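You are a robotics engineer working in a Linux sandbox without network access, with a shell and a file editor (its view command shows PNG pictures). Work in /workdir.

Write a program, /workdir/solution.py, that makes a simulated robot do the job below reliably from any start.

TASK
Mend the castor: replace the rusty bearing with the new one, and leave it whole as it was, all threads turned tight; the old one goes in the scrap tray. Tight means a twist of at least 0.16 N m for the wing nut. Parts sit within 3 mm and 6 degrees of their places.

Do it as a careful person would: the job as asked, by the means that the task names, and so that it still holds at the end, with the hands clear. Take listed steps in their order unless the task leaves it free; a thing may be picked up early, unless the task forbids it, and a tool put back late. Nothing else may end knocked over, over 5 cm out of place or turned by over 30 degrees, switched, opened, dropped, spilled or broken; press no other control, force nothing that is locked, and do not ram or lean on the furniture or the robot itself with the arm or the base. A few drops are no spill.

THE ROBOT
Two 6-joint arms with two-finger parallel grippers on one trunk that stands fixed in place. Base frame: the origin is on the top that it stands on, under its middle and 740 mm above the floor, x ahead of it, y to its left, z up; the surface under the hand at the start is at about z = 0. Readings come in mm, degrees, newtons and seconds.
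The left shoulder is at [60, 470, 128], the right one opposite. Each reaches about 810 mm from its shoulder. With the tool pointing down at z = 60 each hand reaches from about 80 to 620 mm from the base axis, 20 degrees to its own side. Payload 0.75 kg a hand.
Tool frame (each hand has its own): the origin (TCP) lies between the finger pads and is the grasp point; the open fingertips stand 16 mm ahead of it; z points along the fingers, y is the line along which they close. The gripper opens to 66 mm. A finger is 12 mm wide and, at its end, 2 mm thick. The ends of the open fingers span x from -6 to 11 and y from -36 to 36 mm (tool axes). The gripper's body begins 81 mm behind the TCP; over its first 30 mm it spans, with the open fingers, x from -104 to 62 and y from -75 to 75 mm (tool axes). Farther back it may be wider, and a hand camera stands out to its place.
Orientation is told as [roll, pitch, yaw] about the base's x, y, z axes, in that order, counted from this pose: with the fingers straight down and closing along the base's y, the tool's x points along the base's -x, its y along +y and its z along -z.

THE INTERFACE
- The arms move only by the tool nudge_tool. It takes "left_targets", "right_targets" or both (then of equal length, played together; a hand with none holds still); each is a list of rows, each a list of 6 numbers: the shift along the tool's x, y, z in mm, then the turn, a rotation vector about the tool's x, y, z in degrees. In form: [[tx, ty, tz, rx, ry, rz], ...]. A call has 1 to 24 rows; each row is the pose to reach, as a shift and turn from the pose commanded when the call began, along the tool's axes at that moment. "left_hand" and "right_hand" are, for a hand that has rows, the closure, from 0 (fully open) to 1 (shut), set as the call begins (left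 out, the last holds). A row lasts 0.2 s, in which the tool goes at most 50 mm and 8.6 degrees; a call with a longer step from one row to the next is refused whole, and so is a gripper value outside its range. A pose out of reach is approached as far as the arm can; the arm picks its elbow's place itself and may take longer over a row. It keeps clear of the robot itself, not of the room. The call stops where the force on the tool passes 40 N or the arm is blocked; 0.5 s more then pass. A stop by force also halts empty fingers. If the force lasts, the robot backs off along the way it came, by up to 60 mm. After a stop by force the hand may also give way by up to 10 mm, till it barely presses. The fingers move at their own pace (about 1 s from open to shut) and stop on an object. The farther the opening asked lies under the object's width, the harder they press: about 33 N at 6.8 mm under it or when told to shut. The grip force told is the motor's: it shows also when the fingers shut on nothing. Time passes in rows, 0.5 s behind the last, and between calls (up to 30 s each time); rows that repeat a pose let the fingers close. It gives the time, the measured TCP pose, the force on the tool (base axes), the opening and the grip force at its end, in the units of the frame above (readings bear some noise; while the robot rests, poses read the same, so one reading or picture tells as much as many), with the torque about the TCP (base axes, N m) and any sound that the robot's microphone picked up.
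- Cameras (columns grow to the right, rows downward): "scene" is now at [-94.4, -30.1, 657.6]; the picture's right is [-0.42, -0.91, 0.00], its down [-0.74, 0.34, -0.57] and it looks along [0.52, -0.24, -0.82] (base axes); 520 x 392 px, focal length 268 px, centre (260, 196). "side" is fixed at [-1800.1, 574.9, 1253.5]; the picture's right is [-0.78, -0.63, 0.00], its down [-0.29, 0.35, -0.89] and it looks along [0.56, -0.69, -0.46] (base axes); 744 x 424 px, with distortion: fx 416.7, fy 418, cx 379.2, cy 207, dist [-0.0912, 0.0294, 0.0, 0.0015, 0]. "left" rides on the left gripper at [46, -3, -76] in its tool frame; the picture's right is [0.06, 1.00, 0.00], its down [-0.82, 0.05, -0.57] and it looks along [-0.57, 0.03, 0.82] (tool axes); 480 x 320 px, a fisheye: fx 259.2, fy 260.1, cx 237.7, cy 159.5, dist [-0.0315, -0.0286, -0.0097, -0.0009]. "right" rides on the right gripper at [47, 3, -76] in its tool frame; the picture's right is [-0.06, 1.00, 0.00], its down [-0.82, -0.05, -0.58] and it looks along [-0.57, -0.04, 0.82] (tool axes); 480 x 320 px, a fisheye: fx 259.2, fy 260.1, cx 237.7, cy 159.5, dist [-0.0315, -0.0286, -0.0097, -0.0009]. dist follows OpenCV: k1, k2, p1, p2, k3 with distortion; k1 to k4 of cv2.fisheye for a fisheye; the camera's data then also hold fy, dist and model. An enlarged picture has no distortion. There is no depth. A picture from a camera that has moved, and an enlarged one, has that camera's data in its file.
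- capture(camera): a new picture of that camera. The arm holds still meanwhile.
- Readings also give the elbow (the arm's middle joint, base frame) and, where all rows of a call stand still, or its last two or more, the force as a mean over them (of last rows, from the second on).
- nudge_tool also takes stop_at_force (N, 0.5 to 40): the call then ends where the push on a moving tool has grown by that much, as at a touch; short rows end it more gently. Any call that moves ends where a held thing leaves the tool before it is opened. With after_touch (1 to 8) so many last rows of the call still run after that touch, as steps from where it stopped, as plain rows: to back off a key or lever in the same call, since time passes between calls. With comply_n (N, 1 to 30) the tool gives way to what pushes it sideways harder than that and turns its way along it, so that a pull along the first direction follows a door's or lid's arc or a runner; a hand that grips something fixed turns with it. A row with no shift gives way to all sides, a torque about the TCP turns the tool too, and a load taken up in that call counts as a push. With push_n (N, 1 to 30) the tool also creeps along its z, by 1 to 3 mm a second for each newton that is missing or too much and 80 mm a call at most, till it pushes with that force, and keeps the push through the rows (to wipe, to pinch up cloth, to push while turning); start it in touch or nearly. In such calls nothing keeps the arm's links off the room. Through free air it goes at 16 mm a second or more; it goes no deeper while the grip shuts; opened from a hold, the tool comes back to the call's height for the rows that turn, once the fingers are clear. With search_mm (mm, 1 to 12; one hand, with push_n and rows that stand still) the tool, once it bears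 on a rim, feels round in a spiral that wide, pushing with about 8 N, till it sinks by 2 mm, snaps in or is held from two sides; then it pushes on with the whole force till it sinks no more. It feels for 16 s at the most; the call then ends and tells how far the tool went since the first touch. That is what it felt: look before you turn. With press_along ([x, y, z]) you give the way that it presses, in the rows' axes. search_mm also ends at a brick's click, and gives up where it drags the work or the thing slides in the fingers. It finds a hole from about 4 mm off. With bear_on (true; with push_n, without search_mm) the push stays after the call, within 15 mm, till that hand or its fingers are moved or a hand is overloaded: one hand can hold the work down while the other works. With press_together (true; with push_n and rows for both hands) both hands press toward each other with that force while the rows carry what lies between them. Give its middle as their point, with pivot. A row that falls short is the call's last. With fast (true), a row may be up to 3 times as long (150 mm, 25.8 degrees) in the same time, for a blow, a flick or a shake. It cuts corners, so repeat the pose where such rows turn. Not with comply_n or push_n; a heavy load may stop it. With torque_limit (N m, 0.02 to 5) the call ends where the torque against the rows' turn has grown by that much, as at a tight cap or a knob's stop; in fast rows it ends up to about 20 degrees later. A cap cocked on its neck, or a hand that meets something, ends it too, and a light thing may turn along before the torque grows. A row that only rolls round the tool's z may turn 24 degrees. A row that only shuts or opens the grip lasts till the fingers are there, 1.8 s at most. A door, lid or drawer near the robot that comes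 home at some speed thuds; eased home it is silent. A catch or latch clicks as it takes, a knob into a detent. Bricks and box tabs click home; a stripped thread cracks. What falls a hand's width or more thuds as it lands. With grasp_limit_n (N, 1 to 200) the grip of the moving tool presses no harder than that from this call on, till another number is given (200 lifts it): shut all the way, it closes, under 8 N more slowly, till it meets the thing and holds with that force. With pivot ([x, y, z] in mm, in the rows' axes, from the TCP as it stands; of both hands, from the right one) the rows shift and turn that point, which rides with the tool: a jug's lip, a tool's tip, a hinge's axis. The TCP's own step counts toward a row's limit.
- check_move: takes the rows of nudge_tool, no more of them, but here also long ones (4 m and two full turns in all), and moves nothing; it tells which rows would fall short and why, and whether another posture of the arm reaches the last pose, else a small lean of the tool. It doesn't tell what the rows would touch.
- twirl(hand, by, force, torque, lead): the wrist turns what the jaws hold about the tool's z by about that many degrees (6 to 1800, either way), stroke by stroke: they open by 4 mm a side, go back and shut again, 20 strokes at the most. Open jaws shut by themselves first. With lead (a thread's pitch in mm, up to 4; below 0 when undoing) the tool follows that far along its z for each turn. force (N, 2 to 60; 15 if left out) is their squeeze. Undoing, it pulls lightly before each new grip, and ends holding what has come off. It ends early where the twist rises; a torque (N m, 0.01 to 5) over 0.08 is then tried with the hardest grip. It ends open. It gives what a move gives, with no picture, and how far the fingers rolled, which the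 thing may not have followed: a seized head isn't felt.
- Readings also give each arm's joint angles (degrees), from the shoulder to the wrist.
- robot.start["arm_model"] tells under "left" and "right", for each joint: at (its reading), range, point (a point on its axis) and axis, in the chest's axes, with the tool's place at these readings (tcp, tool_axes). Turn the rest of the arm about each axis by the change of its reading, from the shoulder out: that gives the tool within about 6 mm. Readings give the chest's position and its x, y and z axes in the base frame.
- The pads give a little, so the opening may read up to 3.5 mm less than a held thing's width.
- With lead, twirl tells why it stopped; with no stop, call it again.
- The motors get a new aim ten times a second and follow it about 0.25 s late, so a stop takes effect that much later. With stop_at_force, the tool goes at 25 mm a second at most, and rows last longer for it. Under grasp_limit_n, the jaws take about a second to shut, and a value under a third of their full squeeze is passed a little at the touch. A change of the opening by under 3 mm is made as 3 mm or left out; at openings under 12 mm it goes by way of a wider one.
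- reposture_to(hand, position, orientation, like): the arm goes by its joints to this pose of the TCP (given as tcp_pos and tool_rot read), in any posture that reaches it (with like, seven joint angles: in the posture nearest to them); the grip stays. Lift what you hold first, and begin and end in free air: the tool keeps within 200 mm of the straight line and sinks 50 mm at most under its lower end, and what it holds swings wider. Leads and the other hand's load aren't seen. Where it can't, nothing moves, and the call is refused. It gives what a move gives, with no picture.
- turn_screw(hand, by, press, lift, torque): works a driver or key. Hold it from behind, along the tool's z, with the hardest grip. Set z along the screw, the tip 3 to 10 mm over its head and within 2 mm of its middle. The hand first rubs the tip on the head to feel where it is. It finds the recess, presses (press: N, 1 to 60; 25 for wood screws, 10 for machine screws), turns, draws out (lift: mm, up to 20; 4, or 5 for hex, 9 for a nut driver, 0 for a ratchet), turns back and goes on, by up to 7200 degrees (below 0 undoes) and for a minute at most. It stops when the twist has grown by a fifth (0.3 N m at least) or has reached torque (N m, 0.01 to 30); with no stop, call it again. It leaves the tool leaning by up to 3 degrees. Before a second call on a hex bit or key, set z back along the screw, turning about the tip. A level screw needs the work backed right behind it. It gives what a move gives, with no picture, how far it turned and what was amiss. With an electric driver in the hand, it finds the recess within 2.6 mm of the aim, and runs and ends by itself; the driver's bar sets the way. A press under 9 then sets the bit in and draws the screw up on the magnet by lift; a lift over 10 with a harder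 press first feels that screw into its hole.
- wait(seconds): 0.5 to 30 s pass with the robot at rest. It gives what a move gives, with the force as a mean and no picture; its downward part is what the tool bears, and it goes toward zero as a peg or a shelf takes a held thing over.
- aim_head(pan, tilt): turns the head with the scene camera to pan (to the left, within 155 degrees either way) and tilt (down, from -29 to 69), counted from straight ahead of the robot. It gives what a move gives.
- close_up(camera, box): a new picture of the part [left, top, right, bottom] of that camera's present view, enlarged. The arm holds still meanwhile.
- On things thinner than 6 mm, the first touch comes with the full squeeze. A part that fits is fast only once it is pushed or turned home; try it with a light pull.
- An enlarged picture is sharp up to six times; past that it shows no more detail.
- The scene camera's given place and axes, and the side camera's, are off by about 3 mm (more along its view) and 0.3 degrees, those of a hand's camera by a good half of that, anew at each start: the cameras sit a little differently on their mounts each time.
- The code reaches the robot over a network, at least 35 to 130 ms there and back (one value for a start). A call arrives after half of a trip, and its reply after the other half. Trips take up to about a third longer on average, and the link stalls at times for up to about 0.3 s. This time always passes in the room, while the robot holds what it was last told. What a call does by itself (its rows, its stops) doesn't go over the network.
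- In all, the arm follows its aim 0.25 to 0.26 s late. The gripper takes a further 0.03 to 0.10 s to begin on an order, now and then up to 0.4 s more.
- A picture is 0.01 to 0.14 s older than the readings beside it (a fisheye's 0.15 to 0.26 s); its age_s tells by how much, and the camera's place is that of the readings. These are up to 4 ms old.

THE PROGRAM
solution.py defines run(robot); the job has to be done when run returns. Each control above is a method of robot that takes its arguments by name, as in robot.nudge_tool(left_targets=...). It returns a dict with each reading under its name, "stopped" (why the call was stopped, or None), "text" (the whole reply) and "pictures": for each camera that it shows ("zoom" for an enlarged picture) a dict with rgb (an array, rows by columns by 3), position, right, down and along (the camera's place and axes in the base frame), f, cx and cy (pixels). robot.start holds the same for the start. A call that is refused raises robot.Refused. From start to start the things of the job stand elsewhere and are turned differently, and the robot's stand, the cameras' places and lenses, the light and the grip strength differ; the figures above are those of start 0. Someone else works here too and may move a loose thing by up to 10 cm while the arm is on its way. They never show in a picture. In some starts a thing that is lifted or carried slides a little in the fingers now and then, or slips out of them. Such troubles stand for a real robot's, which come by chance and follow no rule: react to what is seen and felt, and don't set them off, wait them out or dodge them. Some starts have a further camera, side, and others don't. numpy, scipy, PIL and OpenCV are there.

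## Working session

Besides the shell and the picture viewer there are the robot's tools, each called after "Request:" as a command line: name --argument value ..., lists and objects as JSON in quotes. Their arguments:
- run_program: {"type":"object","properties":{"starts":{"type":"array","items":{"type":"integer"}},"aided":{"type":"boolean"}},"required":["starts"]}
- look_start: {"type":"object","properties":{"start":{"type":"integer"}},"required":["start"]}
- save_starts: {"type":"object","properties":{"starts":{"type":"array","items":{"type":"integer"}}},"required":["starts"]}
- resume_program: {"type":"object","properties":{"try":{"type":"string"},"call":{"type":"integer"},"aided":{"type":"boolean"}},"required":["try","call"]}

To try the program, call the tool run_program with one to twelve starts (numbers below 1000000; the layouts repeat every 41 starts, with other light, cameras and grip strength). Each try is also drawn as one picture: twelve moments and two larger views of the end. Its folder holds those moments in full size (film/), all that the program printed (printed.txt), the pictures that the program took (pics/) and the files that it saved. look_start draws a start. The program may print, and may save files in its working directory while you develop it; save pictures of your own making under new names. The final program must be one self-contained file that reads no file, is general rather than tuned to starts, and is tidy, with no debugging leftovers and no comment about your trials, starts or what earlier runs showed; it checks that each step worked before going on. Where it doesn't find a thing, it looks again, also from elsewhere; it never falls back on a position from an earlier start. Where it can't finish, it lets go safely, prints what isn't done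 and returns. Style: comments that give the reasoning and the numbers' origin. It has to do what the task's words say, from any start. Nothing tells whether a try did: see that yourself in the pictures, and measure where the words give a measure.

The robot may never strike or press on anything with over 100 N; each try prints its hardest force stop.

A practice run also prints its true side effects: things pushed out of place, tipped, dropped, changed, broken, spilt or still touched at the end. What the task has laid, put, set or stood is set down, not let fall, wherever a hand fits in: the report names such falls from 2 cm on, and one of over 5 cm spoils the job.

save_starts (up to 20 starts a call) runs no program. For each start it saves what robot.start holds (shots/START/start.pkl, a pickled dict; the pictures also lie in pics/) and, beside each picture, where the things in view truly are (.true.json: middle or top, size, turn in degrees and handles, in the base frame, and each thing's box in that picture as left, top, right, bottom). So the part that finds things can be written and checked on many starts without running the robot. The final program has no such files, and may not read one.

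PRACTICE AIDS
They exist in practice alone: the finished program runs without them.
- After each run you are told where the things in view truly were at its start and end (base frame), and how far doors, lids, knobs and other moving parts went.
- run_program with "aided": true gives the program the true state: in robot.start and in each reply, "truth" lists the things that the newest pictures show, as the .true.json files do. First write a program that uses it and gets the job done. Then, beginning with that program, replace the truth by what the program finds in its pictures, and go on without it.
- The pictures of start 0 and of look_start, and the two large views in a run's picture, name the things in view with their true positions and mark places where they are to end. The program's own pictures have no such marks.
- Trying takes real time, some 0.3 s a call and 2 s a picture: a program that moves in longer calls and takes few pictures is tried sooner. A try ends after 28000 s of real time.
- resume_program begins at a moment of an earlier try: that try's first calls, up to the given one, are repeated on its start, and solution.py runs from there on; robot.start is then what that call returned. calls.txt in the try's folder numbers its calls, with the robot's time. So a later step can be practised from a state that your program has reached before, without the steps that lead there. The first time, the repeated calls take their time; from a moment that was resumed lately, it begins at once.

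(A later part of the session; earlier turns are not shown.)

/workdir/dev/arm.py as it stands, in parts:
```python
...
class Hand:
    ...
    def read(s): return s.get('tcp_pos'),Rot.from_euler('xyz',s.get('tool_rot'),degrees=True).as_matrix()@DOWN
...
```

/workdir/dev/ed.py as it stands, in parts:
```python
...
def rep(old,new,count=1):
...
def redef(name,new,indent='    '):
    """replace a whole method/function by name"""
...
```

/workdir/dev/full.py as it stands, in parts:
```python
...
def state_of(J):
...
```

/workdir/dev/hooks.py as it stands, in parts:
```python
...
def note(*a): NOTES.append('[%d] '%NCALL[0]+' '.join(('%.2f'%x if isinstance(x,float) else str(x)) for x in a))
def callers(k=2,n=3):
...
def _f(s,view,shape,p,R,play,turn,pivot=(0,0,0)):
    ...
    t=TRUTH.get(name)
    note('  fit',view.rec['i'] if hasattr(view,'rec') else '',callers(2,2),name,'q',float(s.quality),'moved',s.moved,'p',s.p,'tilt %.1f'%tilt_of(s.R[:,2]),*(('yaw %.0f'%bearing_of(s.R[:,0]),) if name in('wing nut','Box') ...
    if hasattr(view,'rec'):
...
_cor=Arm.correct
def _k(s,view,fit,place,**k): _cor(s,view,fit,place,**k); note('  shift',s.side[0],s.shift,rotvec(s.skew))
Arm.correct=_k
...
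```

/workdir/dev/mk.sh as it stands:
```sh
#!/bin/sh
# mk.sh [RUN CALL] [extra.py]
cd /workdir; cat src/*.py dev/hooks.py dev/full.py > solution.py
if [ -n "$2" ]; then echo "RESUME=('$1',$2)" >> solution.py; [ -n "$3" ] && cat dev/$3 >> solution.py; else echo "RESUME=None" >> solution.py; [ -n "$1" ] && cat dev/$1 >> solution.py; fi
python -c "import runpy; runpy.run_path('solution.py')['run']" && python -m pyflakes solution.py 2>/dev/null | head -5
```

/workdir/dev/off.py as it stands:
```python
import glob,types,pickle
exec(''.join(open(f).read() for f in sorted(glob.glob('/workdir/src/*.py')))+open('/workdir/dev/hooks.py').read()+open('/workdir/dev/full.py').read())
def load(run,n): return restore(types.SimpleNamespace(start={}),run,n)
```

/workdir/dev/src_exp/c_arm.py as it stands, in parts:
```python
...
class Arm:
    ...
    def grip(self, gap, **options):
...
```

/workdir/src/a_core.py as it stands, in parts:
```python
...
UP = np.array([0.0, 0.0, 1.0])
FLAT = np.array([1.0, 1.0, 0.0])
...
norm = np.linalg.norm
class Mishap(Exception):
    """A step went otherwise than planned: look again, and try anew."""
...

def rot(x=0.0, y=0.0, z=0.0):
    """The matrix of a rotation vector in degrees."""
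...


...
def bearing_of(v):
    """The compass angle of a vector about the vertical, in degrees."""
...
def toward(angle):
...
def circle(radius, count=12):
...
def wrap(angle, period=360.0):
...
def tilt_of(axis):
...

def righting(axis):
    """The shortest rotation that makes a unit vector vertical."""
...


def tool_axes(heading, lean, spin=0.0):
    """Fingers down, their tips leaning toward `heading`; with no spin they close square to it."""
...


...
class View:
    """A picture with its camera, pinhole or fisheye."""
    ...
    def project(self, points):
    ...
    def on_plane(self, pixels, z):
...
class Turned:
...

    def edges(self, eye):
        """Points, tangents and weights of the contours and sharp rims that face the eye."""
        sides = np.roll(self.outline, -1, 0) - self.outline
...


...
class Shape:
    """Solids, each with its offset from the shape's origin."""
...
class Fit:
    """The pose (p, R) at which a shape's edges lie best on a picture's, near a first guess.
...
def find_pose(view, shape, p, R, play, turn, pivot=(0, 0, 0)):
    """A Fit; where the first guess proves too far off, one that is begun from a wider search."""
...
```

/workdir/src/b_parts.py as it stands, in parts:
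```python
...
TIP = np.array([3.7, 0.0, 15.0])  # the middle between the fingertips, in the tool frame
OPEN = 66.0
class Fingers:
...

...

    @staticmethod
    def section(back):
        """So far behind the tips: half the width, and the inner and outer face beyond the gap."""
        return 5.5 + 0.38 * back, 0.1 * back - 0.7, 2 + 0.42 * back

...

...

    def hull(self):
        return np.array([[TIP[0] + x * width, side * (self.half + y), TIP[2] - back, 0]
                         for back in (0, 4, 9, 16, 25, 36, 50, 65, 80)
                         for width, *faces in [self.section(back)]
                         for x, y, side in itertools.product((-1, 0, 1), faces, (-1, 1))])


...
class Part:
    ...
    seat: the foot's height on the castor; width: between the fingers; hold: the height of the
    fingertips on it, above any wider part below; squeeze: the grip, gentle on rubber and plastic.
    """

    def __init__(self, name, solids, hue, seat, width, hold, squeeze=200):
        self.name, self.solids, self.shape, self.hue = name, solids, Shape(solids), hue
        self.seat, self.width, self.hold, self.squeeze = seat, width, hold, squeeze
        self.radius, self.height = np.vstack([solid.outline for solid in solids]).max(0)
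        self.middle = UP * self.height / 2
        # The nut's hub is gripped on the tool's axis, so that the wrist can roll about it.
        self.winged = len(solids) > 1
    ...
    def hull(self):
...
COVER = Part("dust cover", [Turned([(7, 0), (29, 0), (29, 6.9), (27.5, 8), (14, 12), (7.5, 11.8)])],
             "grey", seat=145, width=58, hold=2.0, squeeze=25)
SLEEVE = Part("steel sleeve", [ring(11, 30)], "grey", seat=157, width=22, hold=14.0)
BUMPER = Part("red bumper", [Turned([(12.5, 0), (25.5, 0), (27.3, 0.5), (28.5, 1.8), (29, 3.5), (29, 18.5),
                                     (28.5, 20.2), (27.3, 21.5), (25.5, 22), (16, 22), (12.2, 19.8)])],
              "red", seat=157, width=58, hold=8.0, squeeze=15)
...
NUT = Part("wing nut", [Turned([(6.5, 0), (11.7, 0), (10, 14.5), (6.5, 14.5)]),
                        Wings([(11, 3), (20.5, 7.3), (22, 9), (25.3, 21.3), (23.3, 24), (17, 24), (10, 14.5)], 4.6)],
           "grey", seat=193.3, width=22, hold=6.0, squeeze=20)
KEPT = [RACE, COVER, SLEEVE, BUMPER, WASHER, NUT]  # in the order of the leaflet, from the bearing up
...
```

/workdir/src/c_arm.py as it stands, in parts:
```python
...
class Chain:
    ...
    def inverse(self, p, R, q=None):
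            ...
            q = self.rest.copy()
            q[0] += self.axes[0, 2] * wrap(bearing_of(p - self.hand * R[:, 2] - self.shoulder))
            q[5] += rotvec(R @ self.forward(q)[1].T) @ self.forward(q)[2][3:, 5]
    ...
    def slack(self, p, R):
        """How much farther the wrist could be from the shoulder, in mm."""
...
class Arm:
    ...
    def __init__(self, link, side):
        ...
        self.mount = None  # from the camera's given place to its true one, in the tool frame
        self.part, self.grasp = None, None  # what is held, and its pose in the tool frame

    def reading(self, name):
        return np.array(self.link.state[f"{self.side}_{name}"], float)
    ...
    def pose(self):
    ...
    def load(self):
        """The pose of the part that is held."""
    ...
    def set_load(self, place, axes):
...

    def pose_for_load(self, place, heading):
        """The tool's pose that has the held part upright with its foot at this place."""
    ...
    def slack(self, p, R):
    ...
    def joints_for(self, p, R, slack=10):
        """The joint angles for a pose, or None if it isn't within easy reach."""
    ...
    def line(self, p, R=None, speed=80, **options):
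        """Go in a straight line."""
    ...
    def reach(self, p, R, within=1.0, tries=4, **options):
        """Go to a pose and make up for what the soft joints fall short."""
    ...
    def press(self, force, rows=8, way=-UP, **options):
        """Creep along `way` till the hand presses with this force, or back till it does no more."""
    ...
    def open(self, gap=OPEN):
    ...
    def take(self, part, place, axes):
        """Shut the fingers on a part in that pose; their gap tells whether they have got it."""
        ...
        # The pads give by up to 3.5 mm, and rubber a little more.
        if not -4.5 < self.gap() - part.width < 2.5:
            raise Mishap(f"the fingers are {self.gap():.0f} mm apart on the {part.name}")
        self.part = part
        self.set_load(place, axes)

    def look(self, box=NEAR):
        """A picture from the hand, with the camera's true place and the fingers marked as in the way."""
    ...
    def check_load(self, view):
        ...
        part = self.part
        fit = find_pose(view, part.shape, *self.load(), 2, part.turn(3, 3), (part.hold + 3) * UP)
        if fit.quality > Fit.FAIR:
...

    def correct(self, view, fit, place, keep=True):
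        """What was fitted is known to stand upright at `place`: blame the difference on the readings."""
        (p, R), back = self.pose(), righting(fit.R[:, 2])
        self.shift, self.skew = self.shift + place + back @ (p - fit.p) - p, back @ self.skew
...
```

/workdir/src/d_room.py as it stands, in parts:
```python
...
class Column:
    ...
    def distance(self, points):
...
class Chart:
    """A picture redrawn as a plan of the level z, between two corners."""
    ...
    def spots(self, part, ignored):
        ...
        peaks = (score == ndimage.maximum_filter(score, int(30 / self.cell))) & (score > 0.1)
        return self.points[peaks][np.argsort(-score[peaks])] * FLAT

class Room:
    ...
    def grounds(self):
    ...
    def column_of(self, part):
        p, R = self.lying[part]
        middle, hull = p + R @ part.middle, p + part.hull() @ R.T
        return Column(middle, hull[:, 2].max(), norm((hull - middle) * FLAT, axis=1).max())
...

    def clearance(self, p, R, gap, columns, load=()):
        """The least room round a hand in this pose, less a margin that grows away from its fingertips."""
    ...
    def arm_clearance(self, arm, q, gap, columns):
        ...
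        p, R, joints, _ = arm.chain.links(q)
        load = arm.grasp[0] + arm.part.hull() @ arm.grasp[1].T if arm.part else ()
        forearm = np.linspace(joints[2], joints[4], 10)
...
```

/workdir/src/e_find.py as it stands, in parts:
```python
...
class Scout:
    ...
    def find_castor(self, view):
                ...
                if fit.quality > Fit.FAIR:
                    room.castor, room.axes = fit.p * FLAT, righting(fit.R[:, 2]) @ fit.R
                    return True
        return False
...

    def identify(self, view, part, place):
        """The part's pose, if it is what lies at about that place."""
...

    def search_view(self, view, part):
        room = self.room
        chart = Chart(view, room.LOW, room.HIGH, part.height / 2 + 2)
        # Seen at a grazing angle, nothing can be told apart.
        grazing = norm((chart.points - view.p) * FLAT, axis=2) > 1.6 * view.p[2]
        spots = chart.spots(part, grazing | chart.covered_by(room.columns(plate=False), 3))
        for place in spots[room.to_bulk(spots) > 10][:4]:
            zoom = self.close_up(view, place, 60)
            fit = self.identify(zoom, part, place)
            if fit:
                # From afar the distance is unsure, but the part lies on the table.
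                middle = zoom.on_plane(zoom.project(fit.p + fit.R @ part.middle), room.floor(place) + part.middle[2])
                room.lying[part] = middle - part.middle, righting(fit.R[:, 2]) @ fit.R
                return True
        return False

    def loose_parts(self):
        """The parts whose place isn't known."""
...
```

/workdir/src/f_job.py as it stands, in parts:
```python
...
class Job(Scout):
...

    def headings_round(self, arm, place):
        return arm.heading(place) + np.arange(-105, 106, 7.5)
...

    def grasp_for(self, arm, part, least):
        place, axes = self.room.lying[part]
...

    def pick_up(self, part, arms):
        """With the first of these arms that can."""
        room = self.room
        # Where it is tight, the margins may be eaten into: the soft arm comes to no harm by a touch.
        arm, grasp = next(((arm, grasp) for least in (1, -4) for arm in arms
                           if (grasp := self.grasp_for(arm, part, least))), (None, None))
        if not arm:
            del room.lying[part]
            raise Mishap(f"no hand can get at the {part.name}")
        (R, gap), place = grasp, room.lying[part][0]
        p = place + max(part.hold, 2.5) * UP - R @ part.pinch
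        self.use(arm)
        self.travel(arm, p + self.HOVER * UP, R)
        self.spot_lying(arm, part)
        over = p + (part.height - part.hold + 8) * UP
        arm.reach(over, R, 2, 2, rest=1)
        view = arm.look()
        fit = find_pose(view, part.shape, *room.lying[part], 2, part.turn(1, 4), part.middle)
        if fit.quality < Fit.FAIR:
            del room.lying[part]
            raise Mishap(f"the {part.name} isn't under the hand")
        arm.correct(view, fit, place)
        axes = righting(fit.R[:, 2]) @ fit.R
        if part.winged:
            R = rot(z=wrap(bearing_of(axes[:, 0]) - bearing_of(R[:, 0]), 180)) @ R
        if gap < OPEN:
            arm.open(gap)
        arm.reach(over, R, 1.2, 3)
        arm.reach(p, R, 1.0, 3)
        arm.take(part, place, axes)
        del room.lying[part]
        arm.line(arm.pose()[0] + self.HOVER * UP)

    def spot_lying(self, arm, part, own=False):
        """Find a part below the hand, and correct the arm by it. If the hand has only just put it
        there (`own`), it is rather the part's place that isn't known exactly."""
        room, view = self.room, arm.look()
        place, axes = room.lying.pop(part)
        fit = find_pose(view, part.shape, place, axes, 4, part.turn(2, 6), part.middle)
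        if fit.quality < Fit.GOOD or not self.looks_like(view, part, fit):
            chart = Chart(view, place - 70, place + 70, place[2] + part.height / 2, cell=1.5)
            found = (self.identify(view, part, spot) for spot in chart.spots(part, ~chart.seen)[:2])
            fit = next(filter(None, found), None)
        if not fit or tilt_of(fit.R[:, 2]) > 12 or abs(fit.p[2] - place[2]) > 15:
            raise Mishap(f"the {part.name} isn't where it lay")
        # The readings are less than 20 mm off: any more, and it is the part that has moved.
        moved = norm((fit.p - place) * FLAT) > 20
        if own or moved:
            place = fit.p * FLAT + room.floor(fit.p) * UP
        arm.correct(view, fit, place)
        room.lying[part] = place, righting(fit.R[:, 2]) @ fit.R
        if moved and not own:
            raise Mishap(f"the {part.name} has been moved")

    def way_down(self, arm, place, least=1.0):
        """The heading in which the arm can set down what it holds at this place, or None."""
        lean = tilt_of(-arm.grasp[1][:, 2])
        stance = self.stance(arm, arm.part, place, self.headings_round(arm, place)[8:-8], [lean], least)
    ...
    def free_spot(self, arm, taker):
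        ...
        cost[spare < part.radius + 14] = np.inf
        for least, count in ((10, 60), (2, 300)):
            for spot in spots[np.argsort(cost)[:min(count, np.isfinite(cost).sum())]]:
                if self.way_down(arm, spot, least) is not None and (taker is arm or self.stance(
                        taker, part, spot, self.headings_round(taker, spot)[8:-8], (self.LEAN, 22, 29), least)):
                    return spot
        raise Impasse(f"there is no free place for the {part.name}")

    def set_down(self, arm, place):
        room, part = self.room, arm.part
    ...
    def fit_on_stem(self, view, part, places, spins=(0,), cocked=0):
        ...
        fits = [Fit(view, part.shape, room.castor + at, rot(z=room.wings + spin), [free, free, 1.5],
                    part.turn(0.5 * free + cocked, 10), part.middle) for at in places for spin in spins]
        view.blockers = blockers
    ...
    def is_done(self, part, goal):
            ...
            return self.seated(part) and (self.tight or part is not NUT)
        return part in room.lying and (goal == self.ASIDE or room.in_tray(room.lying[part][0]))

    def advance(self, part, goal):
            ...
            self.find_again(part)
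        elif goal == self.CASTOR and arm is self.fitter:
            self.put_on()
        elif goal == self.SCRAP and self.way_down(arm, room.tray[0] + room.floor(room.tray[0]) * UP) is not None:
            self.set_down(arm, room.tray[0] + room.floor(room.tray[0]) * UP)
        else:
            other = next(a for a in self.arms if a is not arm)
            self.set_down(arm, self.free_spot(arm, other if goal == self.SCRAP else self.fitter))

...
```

View /tmp/a.png

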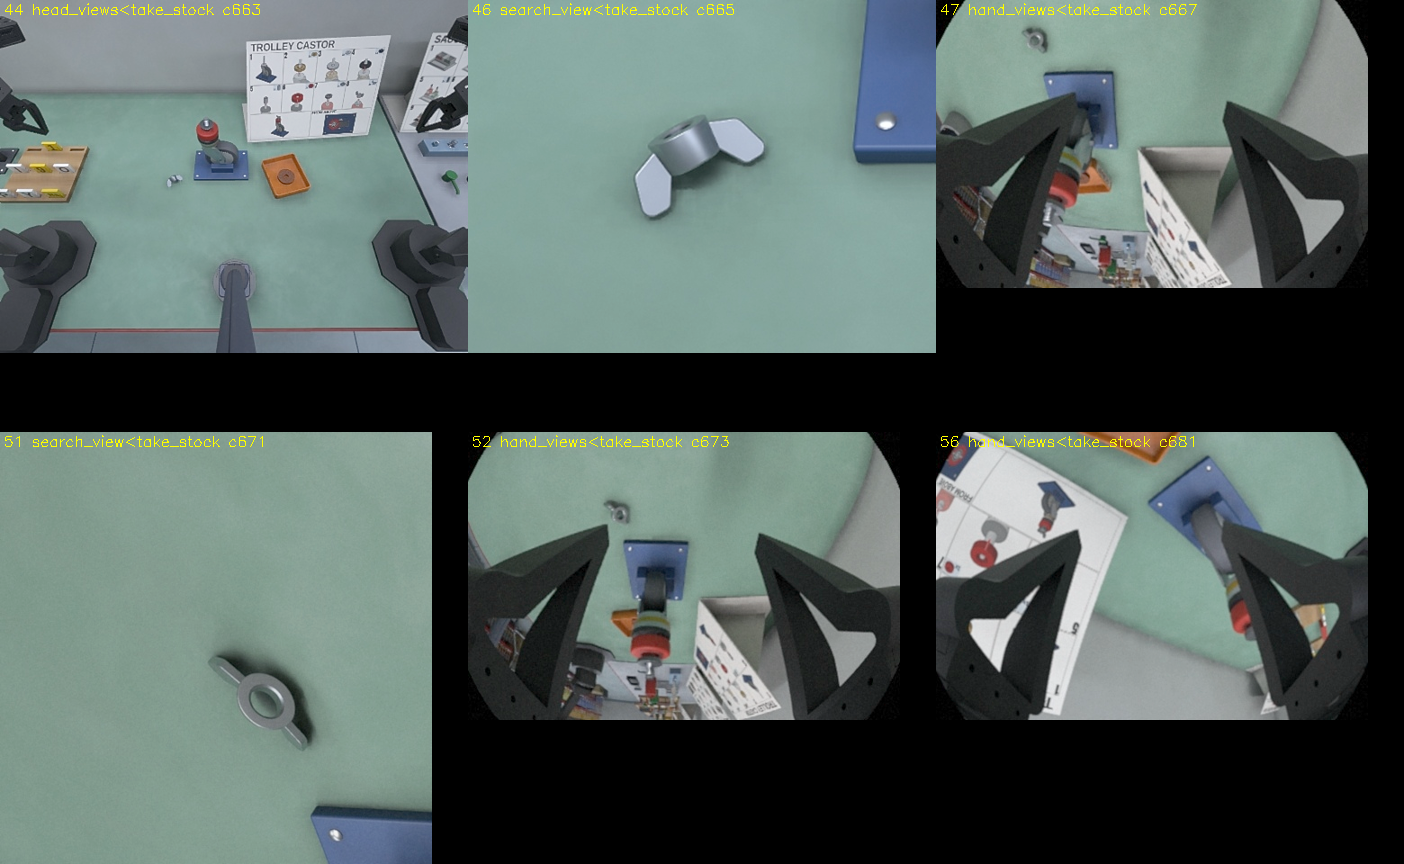

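```bash
cd /workdir; cp -r src dev/src_bak1; cat > /tmp/e.py <<'E'
from ed import *
# ---- shapes
rep('''    def edges(self, eye):
        """Points, tangents and weights of the contours''','''    def corners(self):
        return np.vstack([circle(r) + z * UP for r, z in self.outline])

    def edges(self, eye):
        """Points, tangents and weights of the contours''')
rep('''    def edges(self, eye):
        for start, side in zip(self.outline''','''    def corners(self):
        return np.array([(x * r, y * self.half, z) for r, z in self.outline for x in (-1, 1) for y in (-1, 1)])

    def edges(self, eye):
        for start, side in zip(self.outline''')
rep('''def tool_axes(heading''','''def levelled(axes, up=UP):
    """These axes, turned so that `up`, a direction told in them, is vertical."""
    return righting(axes @ up) @ axes


def tool_axes(heading''')
rep('''def rot(x=0.0''','''def tipped(axes):
    return tilt_of(axes[:, 2]) > 7


def rot(x=0.0''') if 0 else None
rep('''def righting(axis):''','''def tipped(axes):
    return tilt_of(axes[:, 2]) > 7


def righting(axis):''')
redef('turn','')
redef('hull','''    def hull(self):
        return np.array([[TIP[0] + x * width, side * (self.half + y), TIP[2] - back, 0]
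                         for back in (0, 4, 9, 16, 25, 36, 50, 65, 80)
                         for width, *faces in [self.section(back)]
                         for x, y, side in itertools.product((-1, 0, 1), faces, (-1, 1))])
''') if 0 else None
rep('''    def hull(self):
        rim = np.vstack([circle(self.radius), [0, 0, 0]])
        return np.vstack([rim, rim + self.height * UP])
''','''    def span(self, axes):
        """The fingers' gap on it. One that has tipped over is gripped where it is widest."""
        return 2 * self.radius if tipped(axes) else self.width
''')
rep('''    fingertips on it, above any wider part below; squeeze: the grip, gentle on rubber and plastic.
    """

    def __init__(self, name, solids, hue, seat, width, hold, squeeze=200):
        self.name, self.solids, self.shape, self.hue = name, solids, Shape(solids), hue
        self.seat, self.width, self.hold, self.squeeze = seat, width, hold, squeeze
        self.radius, self.height = np.vstack([solid.outline for solid in solids]).max(0)
        self.middle = UP * self.height / 2
''','''    fingertips on it, above any wider part below; squeeze: the grip, gentle on rubber and plastic;
    rests: the tilts about its x at which it can lie still, and look otherwise than upright.
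    """

    def __init__(self, name, solids, hue, seat, width, hold, squeeze=200, rests=(90,)):
        self.name, self.solids, self.shape, self.hue = name, solids, Shape(solids), hue
        self.seat, self.width, self.hold, self.squeeze, self.rests = seat, width, hold, squeeze, rests
        outlines = np.vstack([solid.outline for solid in solids])
        self.radius, self.height = outlines.max(0)
        self.middle = UP * self.height / 2
        self.waist = UP * outlines[outlines[:, 0] == self.radius, 1].mean()
        self.corners = np.vstack([solid.corners() for solid in solids])
''')
rep('''hold=2.0, squeeze=25)''','''hold=2.0, squeeze=25, rests=(90, 180))''')
rep('''hold=6.0, squeeze=20)''','''hold=6.0, squeeze=20, rests=(97, 131, 180))''')
rep('part.turn(3, 3)','3')
rep('''p + part.hull() @ R.T''','''p + part.corners @ R.T''')
rep('''arm.part.hull() @''','''arm.part.corners @''')
rep('''part.turn(0.5 * free + cocked, 10), part.middle)''','''[0.5 * free + cocked] * 2 + [10 * part.winged], part.middle)''')
# ---- arm
rep('''            q[0] += self.axes[0, 2] * wrap(''','''            if R[2, 0] < -0.65:
                q[4] = -30  # to lean by over 40 degrees, the wrist bends the other way
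            q[0] += self.axes[0, 2] * wrap(''')
rep('''        self.part, self.grasp = None, None  # what is held, and its pose in the tool frame
''','''        self.part, self.grasp = None, None  # what is held, and its pose in the tool frame
        self.askew = False  # whether it had tipped over when it was gripped
''')
rep('''    def pose_for_load(self, place, heading):''','''    def load_lean(self):
        """The lean of the hand at which the held part is upright."""
        return bearing_of(-self.grasp[1][[2, 0], 2])

    def pose_for_load(self, place, heading):''')
rep('''        if not -4.5 < self.gap() - part.width < 2.5:''','''        if not -4.5 < self.gap() - part.span(axes) < 2.5:''')
rep('''        self.part = part
        self.set_load(place, axes)''','''        self.part, self.askew = part, tipped(axes)
        self.set_load(place, axes)''')
rep('''    def correct(self, view, fit, place, keep=True):
        """What was fitted is known to stand upright at `place`: blame the difference on the readings."""
        (p, R), back = self.pose(), righting(fit.R[:, 2])''','''    def correct(self, view, fit, place, up=UP, keep=True):
        """What was fitted is known to be at `place`, its `up` vertical: blame the difference on the readings."""
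        (p, R), back = self.pose(), righting(fit.R @ up)''')
# ---- room
rep('''    def clearance(self, p, R, gap''','''    def resting(self, part, place, axes):
        """Where a part's foot is, when it lies in this attitude with its middle over a place."""
        p = (place - axes @ part.middle) * FLAT
        corners = p + part.corners @ axes.T
        lowest = corners[:, 2].min()
        return p + (self.floor(corners[corners[:, 2] < lowest + 1].mean(0)) - lowest) * UP

    def clearance(self, p, R, gap''')
rep('''[np.argsort(-score[peaks])] * FLAT''','''[np.argsort(-score[peaks])]''')
# ---- finding
rep('''fit.p * FLAT, righting(fit.R[:, 2]) @ fit.R
                    return True''','''fit.p * FLAT, levelled(fit.R)
                    return True''')
redef('identify','''    def identify(self, view, part, spot):
        """If the part is what the view shows round that point: its Fit, and which way of it is up."""
        room, found = self.room, []
        guesses = [(0, 2)] + [(tilt, 2) for tilt in part.rests]
        if part.height < 15 and min(abs(ground.distance(spot * FLAT + 9 * UP)) for ground in room.grounds()) < part.radius:
            guesses.append((18, 6))  # it may lean on the plate or the tray
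        for tilt, unsure in guesses:
            fits, yaws = [], range(0, 360, 30) if tilt % 180 else range(0, 180, 45) if part.winged else (0,)
            for axes in (rot(z=yaw) @ rot(x=tilt) for yaw in yaws):
                middle = view.on_plane(view.project(spot), (room.resting(part, spot, axes) + axes @ part.middle)[2])
                fits.append(Fit(view, part.shape, room.resting(part, middle, axes), axes, [6, 6, 3],
                                [unsure, unsure, 15 * (len(yaws) > 1)], part.middle))
            rough = max(fits, key=lambda fit: fit.quality)
            fit = Fit(view, part.shape, rough.p, rough.R, 2, [0.75 * unsure, 0.75 * unsure, 5], part.middle)
            up = fit.R[2] if unsure > 2 else rot(x=tilt)[2]
            # Among so many guesses, chance does better: the odd attitudes need a clearer case.
            margin = fit.quality - Fit.FAIR - 0.06 * (tilt > 0)
            if margin > 0 and self.looks_like(view, part, fit):
                found.append((margin, fit, up))
                if margin > 0.25 and 180 not in part.rests:
                    break
        return max(found, key=lambda entry: entry[0])[1:] if found else None
''')
redef('search_view','''    def search_view(self, view, part):
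        room = self.room
        chart = Chart(view, room.LOW, room.HIGH, part.height / 2 + 2)
        # Seen at a grazing angle, nothing can be told apart.
        grazing = norm((chart.points - view.p) * FLAT, axis=2) > 1.6 * view.p[2]
        spots = chart.spots(part, grazing | chart.covered_by(room.columns(plate=False), 3))
        for spot in spots[room.to_bulk(spots) > 10][:4]:
            zoom = self.close_up(view, spot, 60)
            if found := self.identify(zoom, part, spot):
                fit, axes = found[0], levelled(found[0].R, found[1])
                # From afar the distance is unsure, but the part lies on the table.
                middle = fit.p + fit.R @ part.middle
                middle = zoom.on_plane(zoom.project(middle), (room.resting(part, middle, axes) + axes @ part.middle)[2])
                room.lying[part] = room.resting(part, middle, axes), axes
                return True
        return False
''')
# ---- job
redef('stance','''    def stance(self, arm, part, poses, width, least):
        """Of poses (cost, p, R), the cheapest in which the hand has room to come down, with an opening."""
        room = self.room
        columns, best = room.columns(without=part), (np.inf, None)
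        for cost, p, R in sorted(poses, key=lambda pose: pose[0]):
            if cost > best[0] or arm.slack(p + self.HOVER * UP, R) < 15:
                continue
            for gap, price in ((OPEN, 0), (min(width + 7, OPEN), 1)):
                spare = room.clearance(p, R, gap, columns)
                if spare > least:
                    spare = min(spare, *(room.clearance(p + rise * UP, R, gap, columns) for rise in (20, 40, self.HOVER)))
                total = cost + price + max(12 - spare, 0) ** 2 / 15
                if spare > least and total < best[0]:
                    q = arm.joints_for(p, R)
                    if q is not None and room.arm_clearance(arm, q, gap, columns) > least - 20 * bool(arm.part):
                        best = total, (p, R, gap)
        return best[1]
''')
redef('headings_round','''    @staticmethod
    def oddness(arm, place, heading):
        return abs(wrap(heading - arm.heading(place))) / 25
''')
redef('grasp_for','''    def grips(self, arm, part, place, axes):
        """The poses in which the hand can take a part that stands upright, each with a cost."""
        headings, leans = arm.heading(place) + np.arange(-105, 106, 7.5), (self.LEAN, 22, 29, 36)
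        if part.winged:
            headings, leans = bearing_of(axes[:, 0]) + np.array([0, 180]), self.least_lean() + np.arange(0, 25, 8)
        for heading, lean in itertools.product(headings, leans):
            R = tool_axes(heading, lean)
            yield (self.oddness(arm, place, heading) + (lean - leans[0]) / 7,
                   place + max(part.hold, 2.5) * UP - R @ part.pinch, R)

    def righting_grips(self, arm, part, place, axes):
        """The same for a part that has tipped over. The fingers close along the axis that it has tipped
        about, and lean so that leaning the other way stands it up: the table allows -45 to 50 degrees."""
        headings = (bearing_of(axes[:, 0]) + 90 if part.winged else bearing_of(axes[:, 2])) + np.array([0, 180])
        if not part.winged and tilt_of(axes[:, 2]) > 173:
            headings = np.arange(0, 360, 20)
        for heading, lean in itertools.product(headings, range(-44, 37, 5)):
            R = tool_axes(heading, lean)
            upright = bearing_of(-(axes[:, 2] @ R)[[2, 0]])
            # The fingers reach past the widest point, the more so on the nut's slanting wings.
            tip = place + axes @ part.waist + (7 if part.winged else 3) * R[:, 2]
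            tip[2] = max(tip[2], self.room.floor(tip) + 1 + 5.5 * abs(R[2, 0]))
            yield (self.oddness(arm, place, heading) / 2 + abs(lean - self.LEAN) / 30
                   + max(upright - 45, -40 - upright, 0) / 3, tip - R @ TIP, R)

    def grasp_for(self, arm, part, place, axes, least):
        poses = (self.righting_grips if tipped(axes) else self.grips)(arm, part, place, axes)
        return self.stance(arm, part, poses, part.span(axes), least)
''')
redef('pick_up','''    def pick_up(self, part, arms):
        """With the first of these arms that can."""
        room = self.room
        place, axes = room.lying[part]
        # Where it is tight, the margins may be eaten into: the soft arm comes to no harm by a touch.
        arm, grasp = next(((arm, grasp) for least in (1, -4) for arm in arms
                           if (grasp := self.grasp_for(arm, part, place, axes, least))), (None, None))
        if not arm:
            del room.lying[part]
            raise Mishap(f"no hand can get at the {part.name}")
        p, R, gap = grasp
        self.use(arm)
        self.travel(arm, p + self.HOVER * UP, R)
        self.spot_lying(arm, part)
        rise = room.column_of(part).top + 9 - (p + R @ TIP)[2]
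        arm.reach(p + rise * UP, R, 2, 2, rest=1)
        view = arm.look()
        fit = find_pose(view, part.shape, *room.lying[part], 2, [1, 1, 4], part.middle)
        if fit.quality < Fit.FAIR:
            del room.lying[part]
            raise Mishap(f"the {part.name} isn't under the hand")
        arm.correct(view, fit, place, axes[2])
        # Follow the part's turn about the vertical, as far as its shape tells one.
        planned, axes = axes, levelled(fit.R, axes[2])
        if part.winged or 7 < tilt_of(axes[:, 2]) < 173:
            telling = 0 if part.winged else 2
            turn = rot(z=wrap(bearing_of(axes[:, telling]) - bearing_of(planned[:, telling]), 180))
            p, R = place + turn @ (p - place), turn @ R
        if gap < OPEN:
            arm.open(gap)
        arm.reach(p + rise * UP, R, 1.2, 3)
        arm.reach(p, R, 1.0, 3)
        arm.take(part, place, axes)
        del room.lying[part]
        arm.line(arm.pose()[0] + self.HOVER * UP)
''')
redef('spot_lying','''    def spot_lying(self, arm, part, own=False):
        """Find a part below the hand, and correct the arm by it. If the hand has only just put it
        there (`own`), it is rather the part's place that isn't known exactly."""
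        room, view = self.room, arm.look()
        place, axes = room.lying.pop(part)
        fit, up = find_pose(view, part.shape, place, axes, 4, [2, 2, 6], part.middle), axes[2]
        if fit.quality < Fit.GOOD or not self.looks_like(view, part, fit):
            chart = Chart(view, place - 70, place + 70, room.floor(place) + part.height / 2, cell=1.5)
            found = (self.identify(view, part, spot) for spot in chart.spots(part, ~chart.seen)[:2])
            fit, up = next(filter(None, found), (None, None))
        if not fit or tilt_of(fit.R @ up) > 12:
            raise Mishap(f"the {part.name} isn't where it lay")
        seen = levelled(fit.R, up)
        # The readings are less than 20 mm off: any more, and it is the part that has moved.
        moved = norm((fit.p - place) * FLAT) > 20 or norm(seen[:, 2] - axes[:, 2]) > 0.35
        if own or moved:
            place = room.resting(part, fit.p + fit.R @ part.middle, seen)
        if abs(fit.p[2] - place[2]) > 15:
            raise Mishap(f"the {part.name} isn't where it lay")
        arm.correct(view, fit, place, up)
        room.lying[part] = place, seen
        if moved and (not own or tipped(seen)):
            raise Mishap(f"the {part.name} has moved")
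''')
redef('way_down','''    def landing(self, arm, place, heading, short=0):
        """The pose in which the held part touches down on a place, so many degrees short of upright."""
        lean = arm.load_lean()
        R = tool_axes(heading, lean - np.sign(lean) * short) if short else arm.pose_for_load(place, heading)[1]
        p = self.room.resting(arm.part, place, R @ arm.grasp[1]) - R @ arm.grasp[0]
        # The fingertips may reach lower than the part.
        return p + max(self.room.floor(place) + 1 - (p + R @ TIP)[2], 0) * UP, R

    def way_down(self, arm, place, short=0, least=1.0):
        """The heading in which the arm can set down what it holds at this place, or None."""
        poses = [(self.oddness(arm, place, heading), *self.landing(arm, place, heading, short))
                 for heading in arm.heading(place) + np.arange(-45, 46, 7.5)]
        stance = self.stance(arm, arm.part, poses, arm.gap(), least)
        return bearing_of(stance[1][:, 1]) - 90 if stance else None
''')
rep('''        for least, count in ((10, 60), (2, 300)):
            for spot in spots[np.argsort(cost)[:min(count, np.isfinite(cost).sum())]]:
                if self.way_down(arm, spot, least) is not None and (taker is arm or self.stance(
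                        taker, part, spot, self.headings_round(taker, spot)[8:-8], (self.LEAN, 22, 29), least)):
                    return spot
''','''        # If the hand can't lean far enough to stand a part up, that settles by itself from up to 30
        # degrees, the flat cover from 70. Failing that, it is laid down for a better grip.
        lean = arm.load_lean()
        shorts = [short for short in (0, 10, 20, 30, 70, *part.rests) if -46 < lean - np.sign(lean) * short < 67]
        for short, (least, count) in itertools.product(shorts, ((10, 60), (2, 300))):
            for spot in spots[np.argsort(cost)[:min(count, np.isfinite(cost).sum())]]:
                if self.way_down(arm, spot, short, least) is not None and (
                        taker is arm or arm.askew or self.grasp_for(taker, part, spot, rot(z=taker.heading(spot)), least)):
                    return spot, short
''')
redef('set_down','''    def set_down(self, arm, place, short=0):
        room, part = self.room, arm.part
        heading = self.way_down(arm, place, short)
        p, R = self.landing(arm, place, heading, short)
        self.use(arm)
        self.travel(arm, p + (self.HOVER + 10) * UP, R)
        self.check_ground(arm, place)
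        p, R = self.landing(arm, place, heading, short)
        # The last centimetre is felt for.
        arm.reach(p + 11 * UP, R, 3, 2)
        for _ in range(3):
            before = arm.pose()[0][2]
            arm.press(3)
            if arm.pose()[0][2] < p[2] + 4 or arm.pose()[0][2] > before - 1:
                break
        if arm.pose()[0][2] > p[2] + 15:
            raise Mishap(f"something is in the way under the {part.name}")
        at, axes = arm.load()
        arm.open(min(arm.gap() + 14, OPEN))
        arm.line(arm.pose()[0] + self.HOVER * UP, rest=2)
        arm.open()
        if arm.askew:
            self.take_stock()  # how it has settled can't be seen from a hand that leans so far
        else:
            room.lying[part] = at * FLAT + room.floor(place) * UP, levelled(axes)
            self.spot_lying(arm, part, own=True)
''')
rep('''        return part in room.lying and (goal == self.ASIDE or room.in_tray(room.lying[part][0]))''','''        return part in room.lying and room.in_tray(room.lying[part][0]) == (goal == self.SCRAP)''')
rep('''        elif goal == self.CASTOR and arm is self.fitter:
            self.put_on()
        elif goal == self.SCRAP and self.way_down(arm, room.tray[0] + room.floor(room.tray[0]) * UP) is not None:
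            self.set_down(arm, room.tray[0] + room.floor(room.tray[0]) * UP)
''','''        elif goal == self.CASTOR and arm is self.fitter and not arm.askew:
            self.put_on()
        elif goal == self.SCRAP and self.way_down(arm, room.tray[0]) is not None:
            self.set_down(arm, room.tray[0])
''')
rep('''self.set_down(arm, self.free_spot(arm, other if goal == self.SCRAP else self.fitter))''','''self.set_down(arm, *self.free_spot(arm, other if goal == self.SCRAP else self.fitter))''')
E
cd dev; PYTHONPATH=. python /tmp/e.py; grep -n "headings_round\|\.turn(\|hull()" ../src/*.py; sed -n '/^class Part/,/^OLD/p' ../src/b_parts.py
```

```text
../src/d_room.py:136:        balls = np.vstack([BODY, Fingers(gap).hull(), np.c_[np.reshape(load, (-1, 3)), np.zeros(len(load))]])
class Part:
    """A loose part; heights count from its foot.

    seat: the foot's height on the castor; width: between the fingers; hold: the height of the
    fingertips on it, above any wider part below; squeeze: the grip, gentle on rubber and plastic;
    rests: the tilts about its x at which it can lie still, and look otherwise than upright.
    """

    def __init__(self, name, solids, hue, seat, width, hold, squeeze=200, rests=(90,)):
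        self.name, self.solids, self.shape, self.hue = name, solids, Shape(solids), hue
        self.seat, self.width, self.hold, self.squeeze, self.rests = seat, width, hold, squeeze, rests
        outlines = np.vstack([solid.outline for solid in solids])
        self.radius, self.height = outlines.max(0)
        self.middle = UP * self.height / 2
        self.waist = UP * outlines[outlines[:, 0] == self.radius, 1].mean()
        self.corners = np.vstack([solid.corners() for solid in solids])
        # The nut's hub is gripped on the tool's axis, so that the wrist can roll about it.
        self.winged = len(solids) > 1
        self.pinch = TIP * [not self.winged, 1, 1]

    def span(self, axes):
        """The fingers' gap on it. One that has tipped over is gripped where it is widest."""
        return 2 * self.radius if tipped(axes) else self.width


OLD = Part("rusty bearing", [ring(26, 9)], "rust", seat=128, width=52, hold=2.5)
```

```bash
cd /workdir; cat >> dev/off.py <<'E'
def pics(run):
    L=pickle.load(open(glob.glob(f'/workdir/runs/{run}*/log.pkl')[0],'rb')); return L
def view_of(r):
    R=r.get('R',r['R0']); v=View(dict(rgb=cv2.imdecode(r['rgb'],1),position=r.get('p',r['p0']),right=R[:,0],down=R[:,1],along=R[:,2],f=r['f'][0],fy=r['f'][1],cx=r['c'][0]+.5,cy=r['c'][1]+.5,dist=r['dist'],model='fisheye' if r['dist'] is not None else None),r['camera'],r['hue']); return v
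E
cat > /tmp/f.py <<'E'
exec(open('/workdir/dev/off.py').read()); J=load('052_start10',660); L=pics('052_start10'); room=J.room
for i in (46,51,54):
    v=view_of(L[i]); t=time.time(); NOTES.clear(); f=J.identify(v,NUT,np.array([295,188,14.]))
    print(i,time.time()-t,f and (f[0].quality,f[0].p,tilt_of(f[0].R[:,2]),bearing_of(f[0].R[:,0]),f[1]))
    print(' '.join(l.split(' q ')[1][:4] for l in NOTES if ' q ' in l))
print(L[46]['truth']['wing nut'])
f=J.identify(view_of(L[46]),NUT,np.array([295,188,14.])); axes=levelled(f[0].R,f[1]); room.lying[NUT]=room.resting(NUT,f[0].p+f[0].R@NUT.middle,axes),axes
print(room.lying[NUT])
for arm in J.arms:
    t=time.time(); g=J.grasp_for(arm,NUT,*room.lying[NUT],1); print(arm.side,time.time()-t,g and (g[0]+g[1]@TIP,bearing_of(g[1][:,1])-90,np.degrees(np.arcsin(-g[1][2,0])),g[2],arm.joints_for(*g[:2])))
    if g:
        place,axes=room.lying.pop(NUT); arm.part=NUT; arm.askew=True; arm.grasp=g[1].T@(place-g[0]),g[1].T@axes; print('lean',arm.load_lean())
        t=time.time(); s,short=J.free_spot(arm,arm); h=J.way_down(arm,s,short); p,R=J.landing(arm,s,h,short); print(time.time()-t,s,short,h,p+R@TIP,arm.joints_for(p,R),arm.joints_for(p+70*UP,R)); arm.part=None; room.lying[NUT]=place,axes
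E
python /tmp/f.py
```

```text
46 2.3590054512023926 (np.float64(0.7883414295628038), array([306. , 191.3,  18.2]), np.float64(131.61596512586826), np.float64(-54.21890901923425), array([ 0. ,  0.8, -0.7]))
0.21 0.19 0.23 0.23 0.22 0.17 0.15 0.22 0.15 0.18 0.16 0.22 0.29 0.15 0.22 0.41 0.43 0.44 0.31 0.14 0.24 0.30 0.18 0.21 0.22 0.23 0.16 0.80 0.79 0.78 0.79 0.24 0.24 0.24 0.27 0.25
51 2.2596919536590576 (np.float64(0.7843537414965989), array([297.5, 187.2,  18.5]), np.float64(131.9880955518044), np.float64(-51.53681877183591), array([ 0. ,  0.8, -0.7]))
0.31 0.19 0.34 0.43 0.43 0.25 0.22 0.29 0.25 0.21 0.25 0.21 0.21 0.26 0.28 0.28 0.30 0.31 0.37 0.18 0.22 0.33 0.31 0.23 0.24 0.25 0.27 0.21 0.79 0.79 0.78 0.37 0.29 0.34 0.27 0.38
54 2.293970823287964 (np.float64(0.8483985765124556), array([300.9, 189.5,  19.2]), np.float64(133.18383095389035), np.float64(-51.1004775418266), array([ 0. ,  0.8, -0.7]))
0.22 0.28 0.29 0.25 0.29 0.16 0.18 0.24 0.23 0.25 0.19 0.17 0.21 0.22 0.29 0.31 0.19 0.35 0.35 0.16 0.26 0.21 0.21 0.26 0.21 0.22 0.18 0.37 0.77 0.79 0.85 0.18 0.19 0.20 0.18 0.20
{'name': 'wing nut', 'centre': [293.0, 184.0, 10.0], 'size': [51.0, 23.0, 24.0], 'yaw': -54.0, 'tilt': 133, 'foot_top_z': [-7.0, 26.0]}
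(array([306.2, 191.3,  17.5]), array([[ 0.6, -0.5, -0.6],
       [-0.8, -0.4, -0.4],
       [ 0. ,  0.8, -0.7]]))
left 0.020705461502075195 (array([296.7, 184.4,   4.5]), np.float64(-144.21564735401697), np.float64(-39.00000000000001), np.float64(57.6), array([ 71.7,  21.9, 113. , -41.3,  63.8, -46.9]))
lean 92.00000000000081
7.228528022766113 [350. 210.   0.] 70 -41.836325138573 [354.3 206.2  14.9] [ 41.6   6.1 127.1   3.7  23.4  -3.1] [ 41.6  -2.3 121.3   2.4  37.6  -1.6]
right 0.012111186981201172 None
```

```bash
cd /workdir; cat > /tmp/e.py <<'E'
from ed import *
rep('''(0, 10, 20, 30, 70, *part.rests)''','''(0, 10, 20, 30, 38, 70, *part.rests)''')
rep('''        # If the hand can't lean far enough to stand a part up, that settles by itself from up to 30
        # degrees, the flat cover from 70. Failing that, it is laid down for a better grip.''','''        # If the hand can't lean far enough to stand a part up, the nut settles by itself from 38 degrees,
        # and the flat cover from 70. Failing that, the part is laid down for a better grip.''')
rep('''-40 - upright, 0) / 3''','''-40 - upright, 0) / 2''')
rep('rests=(97, 131, 180)','rests=(97, 132, 180)')
E
cd dev; PYTHONPATH=. python /tmp/e.py; cd ..; python /tmp/f.py | tail -4; dev/mk.sh 052 660
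```

```text
left 0.015452384948730469 (array([297.2, 184.8,   4.8]), np.float64(-144.22470917270613), np.float64(-44.0), 66.0, array([ 73.6,  24.1, 112.1, -44.8,  67.2, -43.1]))
lean 88.00000000000077
1.1479988098144531 [350. 210.   0.] 30 -41.836325138573 [353.3 207.1  19.3] [ 42.1   8.9 151.2  -0.8 -39.5   2.1] [ 42.1  -8.4 148.6  -1.6 -19.6   2.9]
right 0.010352134704589844 None
```

Request:
resume_program --try "052_start10" --call 660 --aided true

```text
start 10: the program ran to its end; ended at 1037 s after 7 calls; force stops 0; side effects: none; picture: runs/053_start10/film.png
truly, at the start (base frame, mm): new bearing middle [243.0, 62.0, 5.0], turned -71.0 degrees; top race middle [350.0, 70.0, 141.0], turned -90.0 degrees; dust cover middle [350.0, 70.0, 151.0], turned -90.0 degrees; red bumper middle [350.0, 70.0, 168.0], turned -90.0 degrees; thick washer middle [350.0, 70.0, 190.0], turned -90.0 degrees; wing nut middle [350.0, 70.0, 206.0], turned -90.0 degrees; rusty bearing middle [350.0, 70.0, 133.0], turned -90.0 degrees; castor scrap top [311.0, -158.0, 4.0], turned 107.0 degrees; green pump head middle [277.0, -660.0, 14.0], turned -90.0 degrees; pump spring middle [410.0, -705.0, 34.0], turned -90.0 degrees; leaflet middle [555.0, -249.0, 133.0], turned -85.0 degrees; screw collar middle [290.0, -745.0, 14.0], turned -90.0 degrees; draining block middle [410.0, -735.0, 20.0], turned -90.0 degrees; pump plunger middle [410.0, -760.0, 41.0], turned -90.0 degrees; scrap tray middle [311.0, -158.0, 14.0], turned 107.0 degrees
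truly, at the end (base frame, mm): new bearing middle [350.0, 69.0, 133.0], turned -74.0 degrees; top race middle [349.0, 71.0, 141.0], turned -89.0 degrees; dust cover middle [349.0, 71.0, 151.0], turned -89.0 degrees; steel sleeve middle [349.0, 70.0, 172.0], turned -77.0 degrees; red bumper middle [349.0, 70.0, 168.0], turned -89.0 degrees; thick washer middle [349.0, 70.0, 190.0], turned -93.0 degrees; wing nut middle [346.0, 213.0, 12.0], turned -44.0 degrees; rusty bearing middle [304.0, -161.0, 9.0], turned -158.0 degrees; castor scrap top [305.0, -156.0, 4.0], turned 106.0 degrees; letter o tile middle [320.0, 515.0, 29.0], turned -90.0 degrees; rupee tile middle [235.0, 515.0, 29.0], turned -90.0 degrees; figure nine tile middle [320.0, 585.0, 29.0], turned -90.0 degrees; figure one tile middle [405.0, 585.0, 29.0], turned -90.0 degrees; tile stand middle [320.0, 585.0, 8.0], turned -90.0 degrees; scrap tray middle [305.0, -156.0, 14.0], turned 106.0 degrees; letter y tile middle [235.0, 585.0, 29.0], turned -90.0 degrees
Traceback (most recent call last):
  File "solution.py", line 1940, in _a
    note('== STEP',part.name,where,'->',goal,'t %.0f'%J.link.state['clock'],'cpu %.0f'%time.process_time()); return _adv(J,part,goal)
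                                                                                                                    ~~~~^^^^^^^^^^^^^
  File "solution.py", line 1787, in advance
    self.pick_up(part, sorted(self.arms, key=lambda a: norm(a.chain.shoulder - end)))
    ~~~~~~~~~~~~^^^^^^^^^^^^^^^^^^^^^^^^^^^^^^^^^^^^^^^^^^^^^^^^^^^^^^^^^^^^^^^^^^^^^
  File "solution.py", line 1307, in pick_up
    self.spot_lying(arm, part)
    ~~~~~~~~~~~~~~~^^^^^^^^^^^
  File "solution.py", line 1349, in spot_lying
    arm.correct(view, fit, place, up)
    ~~~~~~~~~~~^^^^^^^^^^^^^^^^^^^^^^
TypeError: _k() takes 4 positional arguments but 5 were given
left [('wing nut', 'on the castor')] calls 667 pics 4 real 10 cpu 3
```

```bash
cd /workdir; sed -i 's/def _k(s,view,fit,place,\*\*k): _cor(s,view,fit,place,\*\*k)/def _k(s,view,fit,place,*a,**k): _cor(s,view,fit,place,*a,**k)/' dev/hooks.py
python - <<'E'
s=open('/workdir/dev/hooks.py').read()
s=s.replace("""    note('  fit',view""","""    if not(callers(2,1)=='identify' and s.quality<.5): note('  fit',view""")
open('/workdir/dev/hooks.py','w').write(s)
E
cat > dev/tip.py <<'E'
def tip(J,part,l1,l2,only=None):
    room=J.room; note('== TIP',part.name,l1,l2); CK[NCALL[0]]=state_of(J)
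    def grasp_for(arm,part,place,axes,least):
        hs=bearing_of(axes[:,0])+np.array([90,270]) if part.winged else bearing_of(axes[:,2])+np.array([0,180]) if tipped(axes) else arm.heading(place)+np.arange(-60,61,15)
        P=[]
        for h in hs:
            R=tool_axes(h,l1)
            if tipped(axes) and (toward(h)@axes[:,2]>0)!=(l2<l1): continue
            t=place+axes@part.waist+(6 if part.winged else 3)*R[:,2]; t[2]=max(t[2],1+5.5*abs(R[2,0])); P.append((J.oddness(arm,place,h),t-R@TIP,R))
        return J.stance(arm,part,P,2*part.radius,least)
    J.grasp_for=grasp_for; part.span=lambda a:2*part.radius
    try: J.pick_up(part,sorted(J.arms,key=lambda a:norm(a.chain.shoulder-room.lying[part][0])))
    finally: del J.grasp_for, part.span
    arm=J.holder(part); arm.askew=True; a=arm.load_lean(); short=(a-l2)*np.sign(a)
    land=J.landing; J.landing=lambda arm,place,h,s=0: land(arm,place,h,short)
    try: J.set_down(arm,J.free_spot(arm,arm)[0],short)
    finally: del J.landing
    note('== TIPPED',part.name,TRUTH.get(part.name),room.lying.get(part))
    print(part.name,TRUTH.get(part.name),part in room.lying and tilt_of(room.lying[part][1][:,2]))
def main(J):
    for a in [(SLEEVE,36,-44),(NUT,36,-44),(BUMPER,30,-44),(COVER,-44,62)]:
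        try: tip(J,*a)
        except Mishap as m: print(a[0].name,m); J.withdraw(); J.take_stock()
    CK[NCALL[0]]=state_of(J); note('== STEP end')
E
grep -E "STEP" runs/049_start31/notes.txt | sed -n '12,22p'; dev/mk.sh 049_start31 348 tip.py
```

```text
[278] == STEP top race held -> aside t 435 cpu 24
[289] == STEP rusty bearing stem -> in the scrap tray t 454 cpu 25
[313] == STEP rusty bearing held -> in the scrap tray t 499 cpu 26
[324] == STEP rusty bearing lying -> in the scrap tray t 519 cpu 26
[340] == STEP rusty bearing held -> in the scrap tray t 546 cpu 27
[348] == STEP new bearing lying -> on the castor t 558 cpu 28
[348] == STEP new bearing lying -> on the castor t 558 cpu 28
[348] == STEP new bearing lying -> on the castor t 558 cpu 29
[348] == STEP new bearing lying -> on the castor t 558 cpu 30
[348] == STEP new bearing lying -> on the castor t 558 cpu 31
[348] == STEP new bearing lying -> on the castor t 558 cpu 31
```

Request:
resume_program --try "049_start31" --call 348 --aided true

```text
start 31: the program ran to its end; ended at 707 s after 87 calls; force stops 0; side effects: none; picture: runs/054_start31/film.png
truly, at the start (base frame, mm): new bearing middle [436.0, 76.0, 5.0], turned 11.0 degrees; top race middle [350.0, 70.0, 141.0], turned -90.0 degrees; dust cover middle [350.0, 70.0, 151.0], turned -90.0 degrees; steel sleeve middle [350.0, 70.0, 172.0], turned -90.0 degrees; red bumper middle [350.0, 70.0, 168.0], turned -90.0 degrees; thick washer middle [350.0, 70.0, 190.0], turned -90.0 degrees; wing nut middle [350.0, 70.0, 206.0], turned -90.0 degrees; rusty bearing middle [350.0, 70.0, 133.0], turned -90.0 degrees; castor scrap top [290.0, -212.0, 4.0], turned 103.0 degrees; letter o tile middle [320.0, 515.0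, 29.0], turned -90.0 degrees; rupee tile middle [235.0, 515.0, 29.0], turned -90.0 degrees; figure nine tile middle [320.0, 585.0, 29.0], turned -90.0 degrees; letter y tile middle [235.0, 585.0, 29.0], turned -90.0 degrees; figure one tile middle [405.0, 585.0, 29.0], turned -90.0 degrees; tile stand middle [320.0, 585.0, 8.0], turned -90.0 degrees; letter i tile middle [320.0, 655.0, 29.0], turned -90.0 degrees
truly, at the end (base frame, mm): 
steel sleeve {'name': 'steel sleeve', 'centre': [452.0, 213.0, 10.0], 'size': [22.0, 22.0, 30.0], 'yaw': 108.0, 'tilt': 90, 'foot_top_z': [-4.0, 25.0]} 90.00000000000139
wing nut the wing nut isn't where it lay
red bumper {'name': 'red bumper', 'centre': [396.0, 293.0, 29.0], 'size': [58.0, 58.0, 22.0], 'yaw': -113.0, 'tilt': 90, 'foot_top_z': [-12.0, 70.0]} 90.00000000000091
dust cover {'name': 'dust cover', 'centre': [267.0, 188.0, 29.0], 'size': [58.0, 58.0, 12.0], 'yaw': 179.0, 'tilt': 106, 'foot_top_z': [-10.0, 67.0]} 179.99999879258172
left [('new bearing', 'on the castor')] calls 435 pics 22 real 124 cpu 9
```

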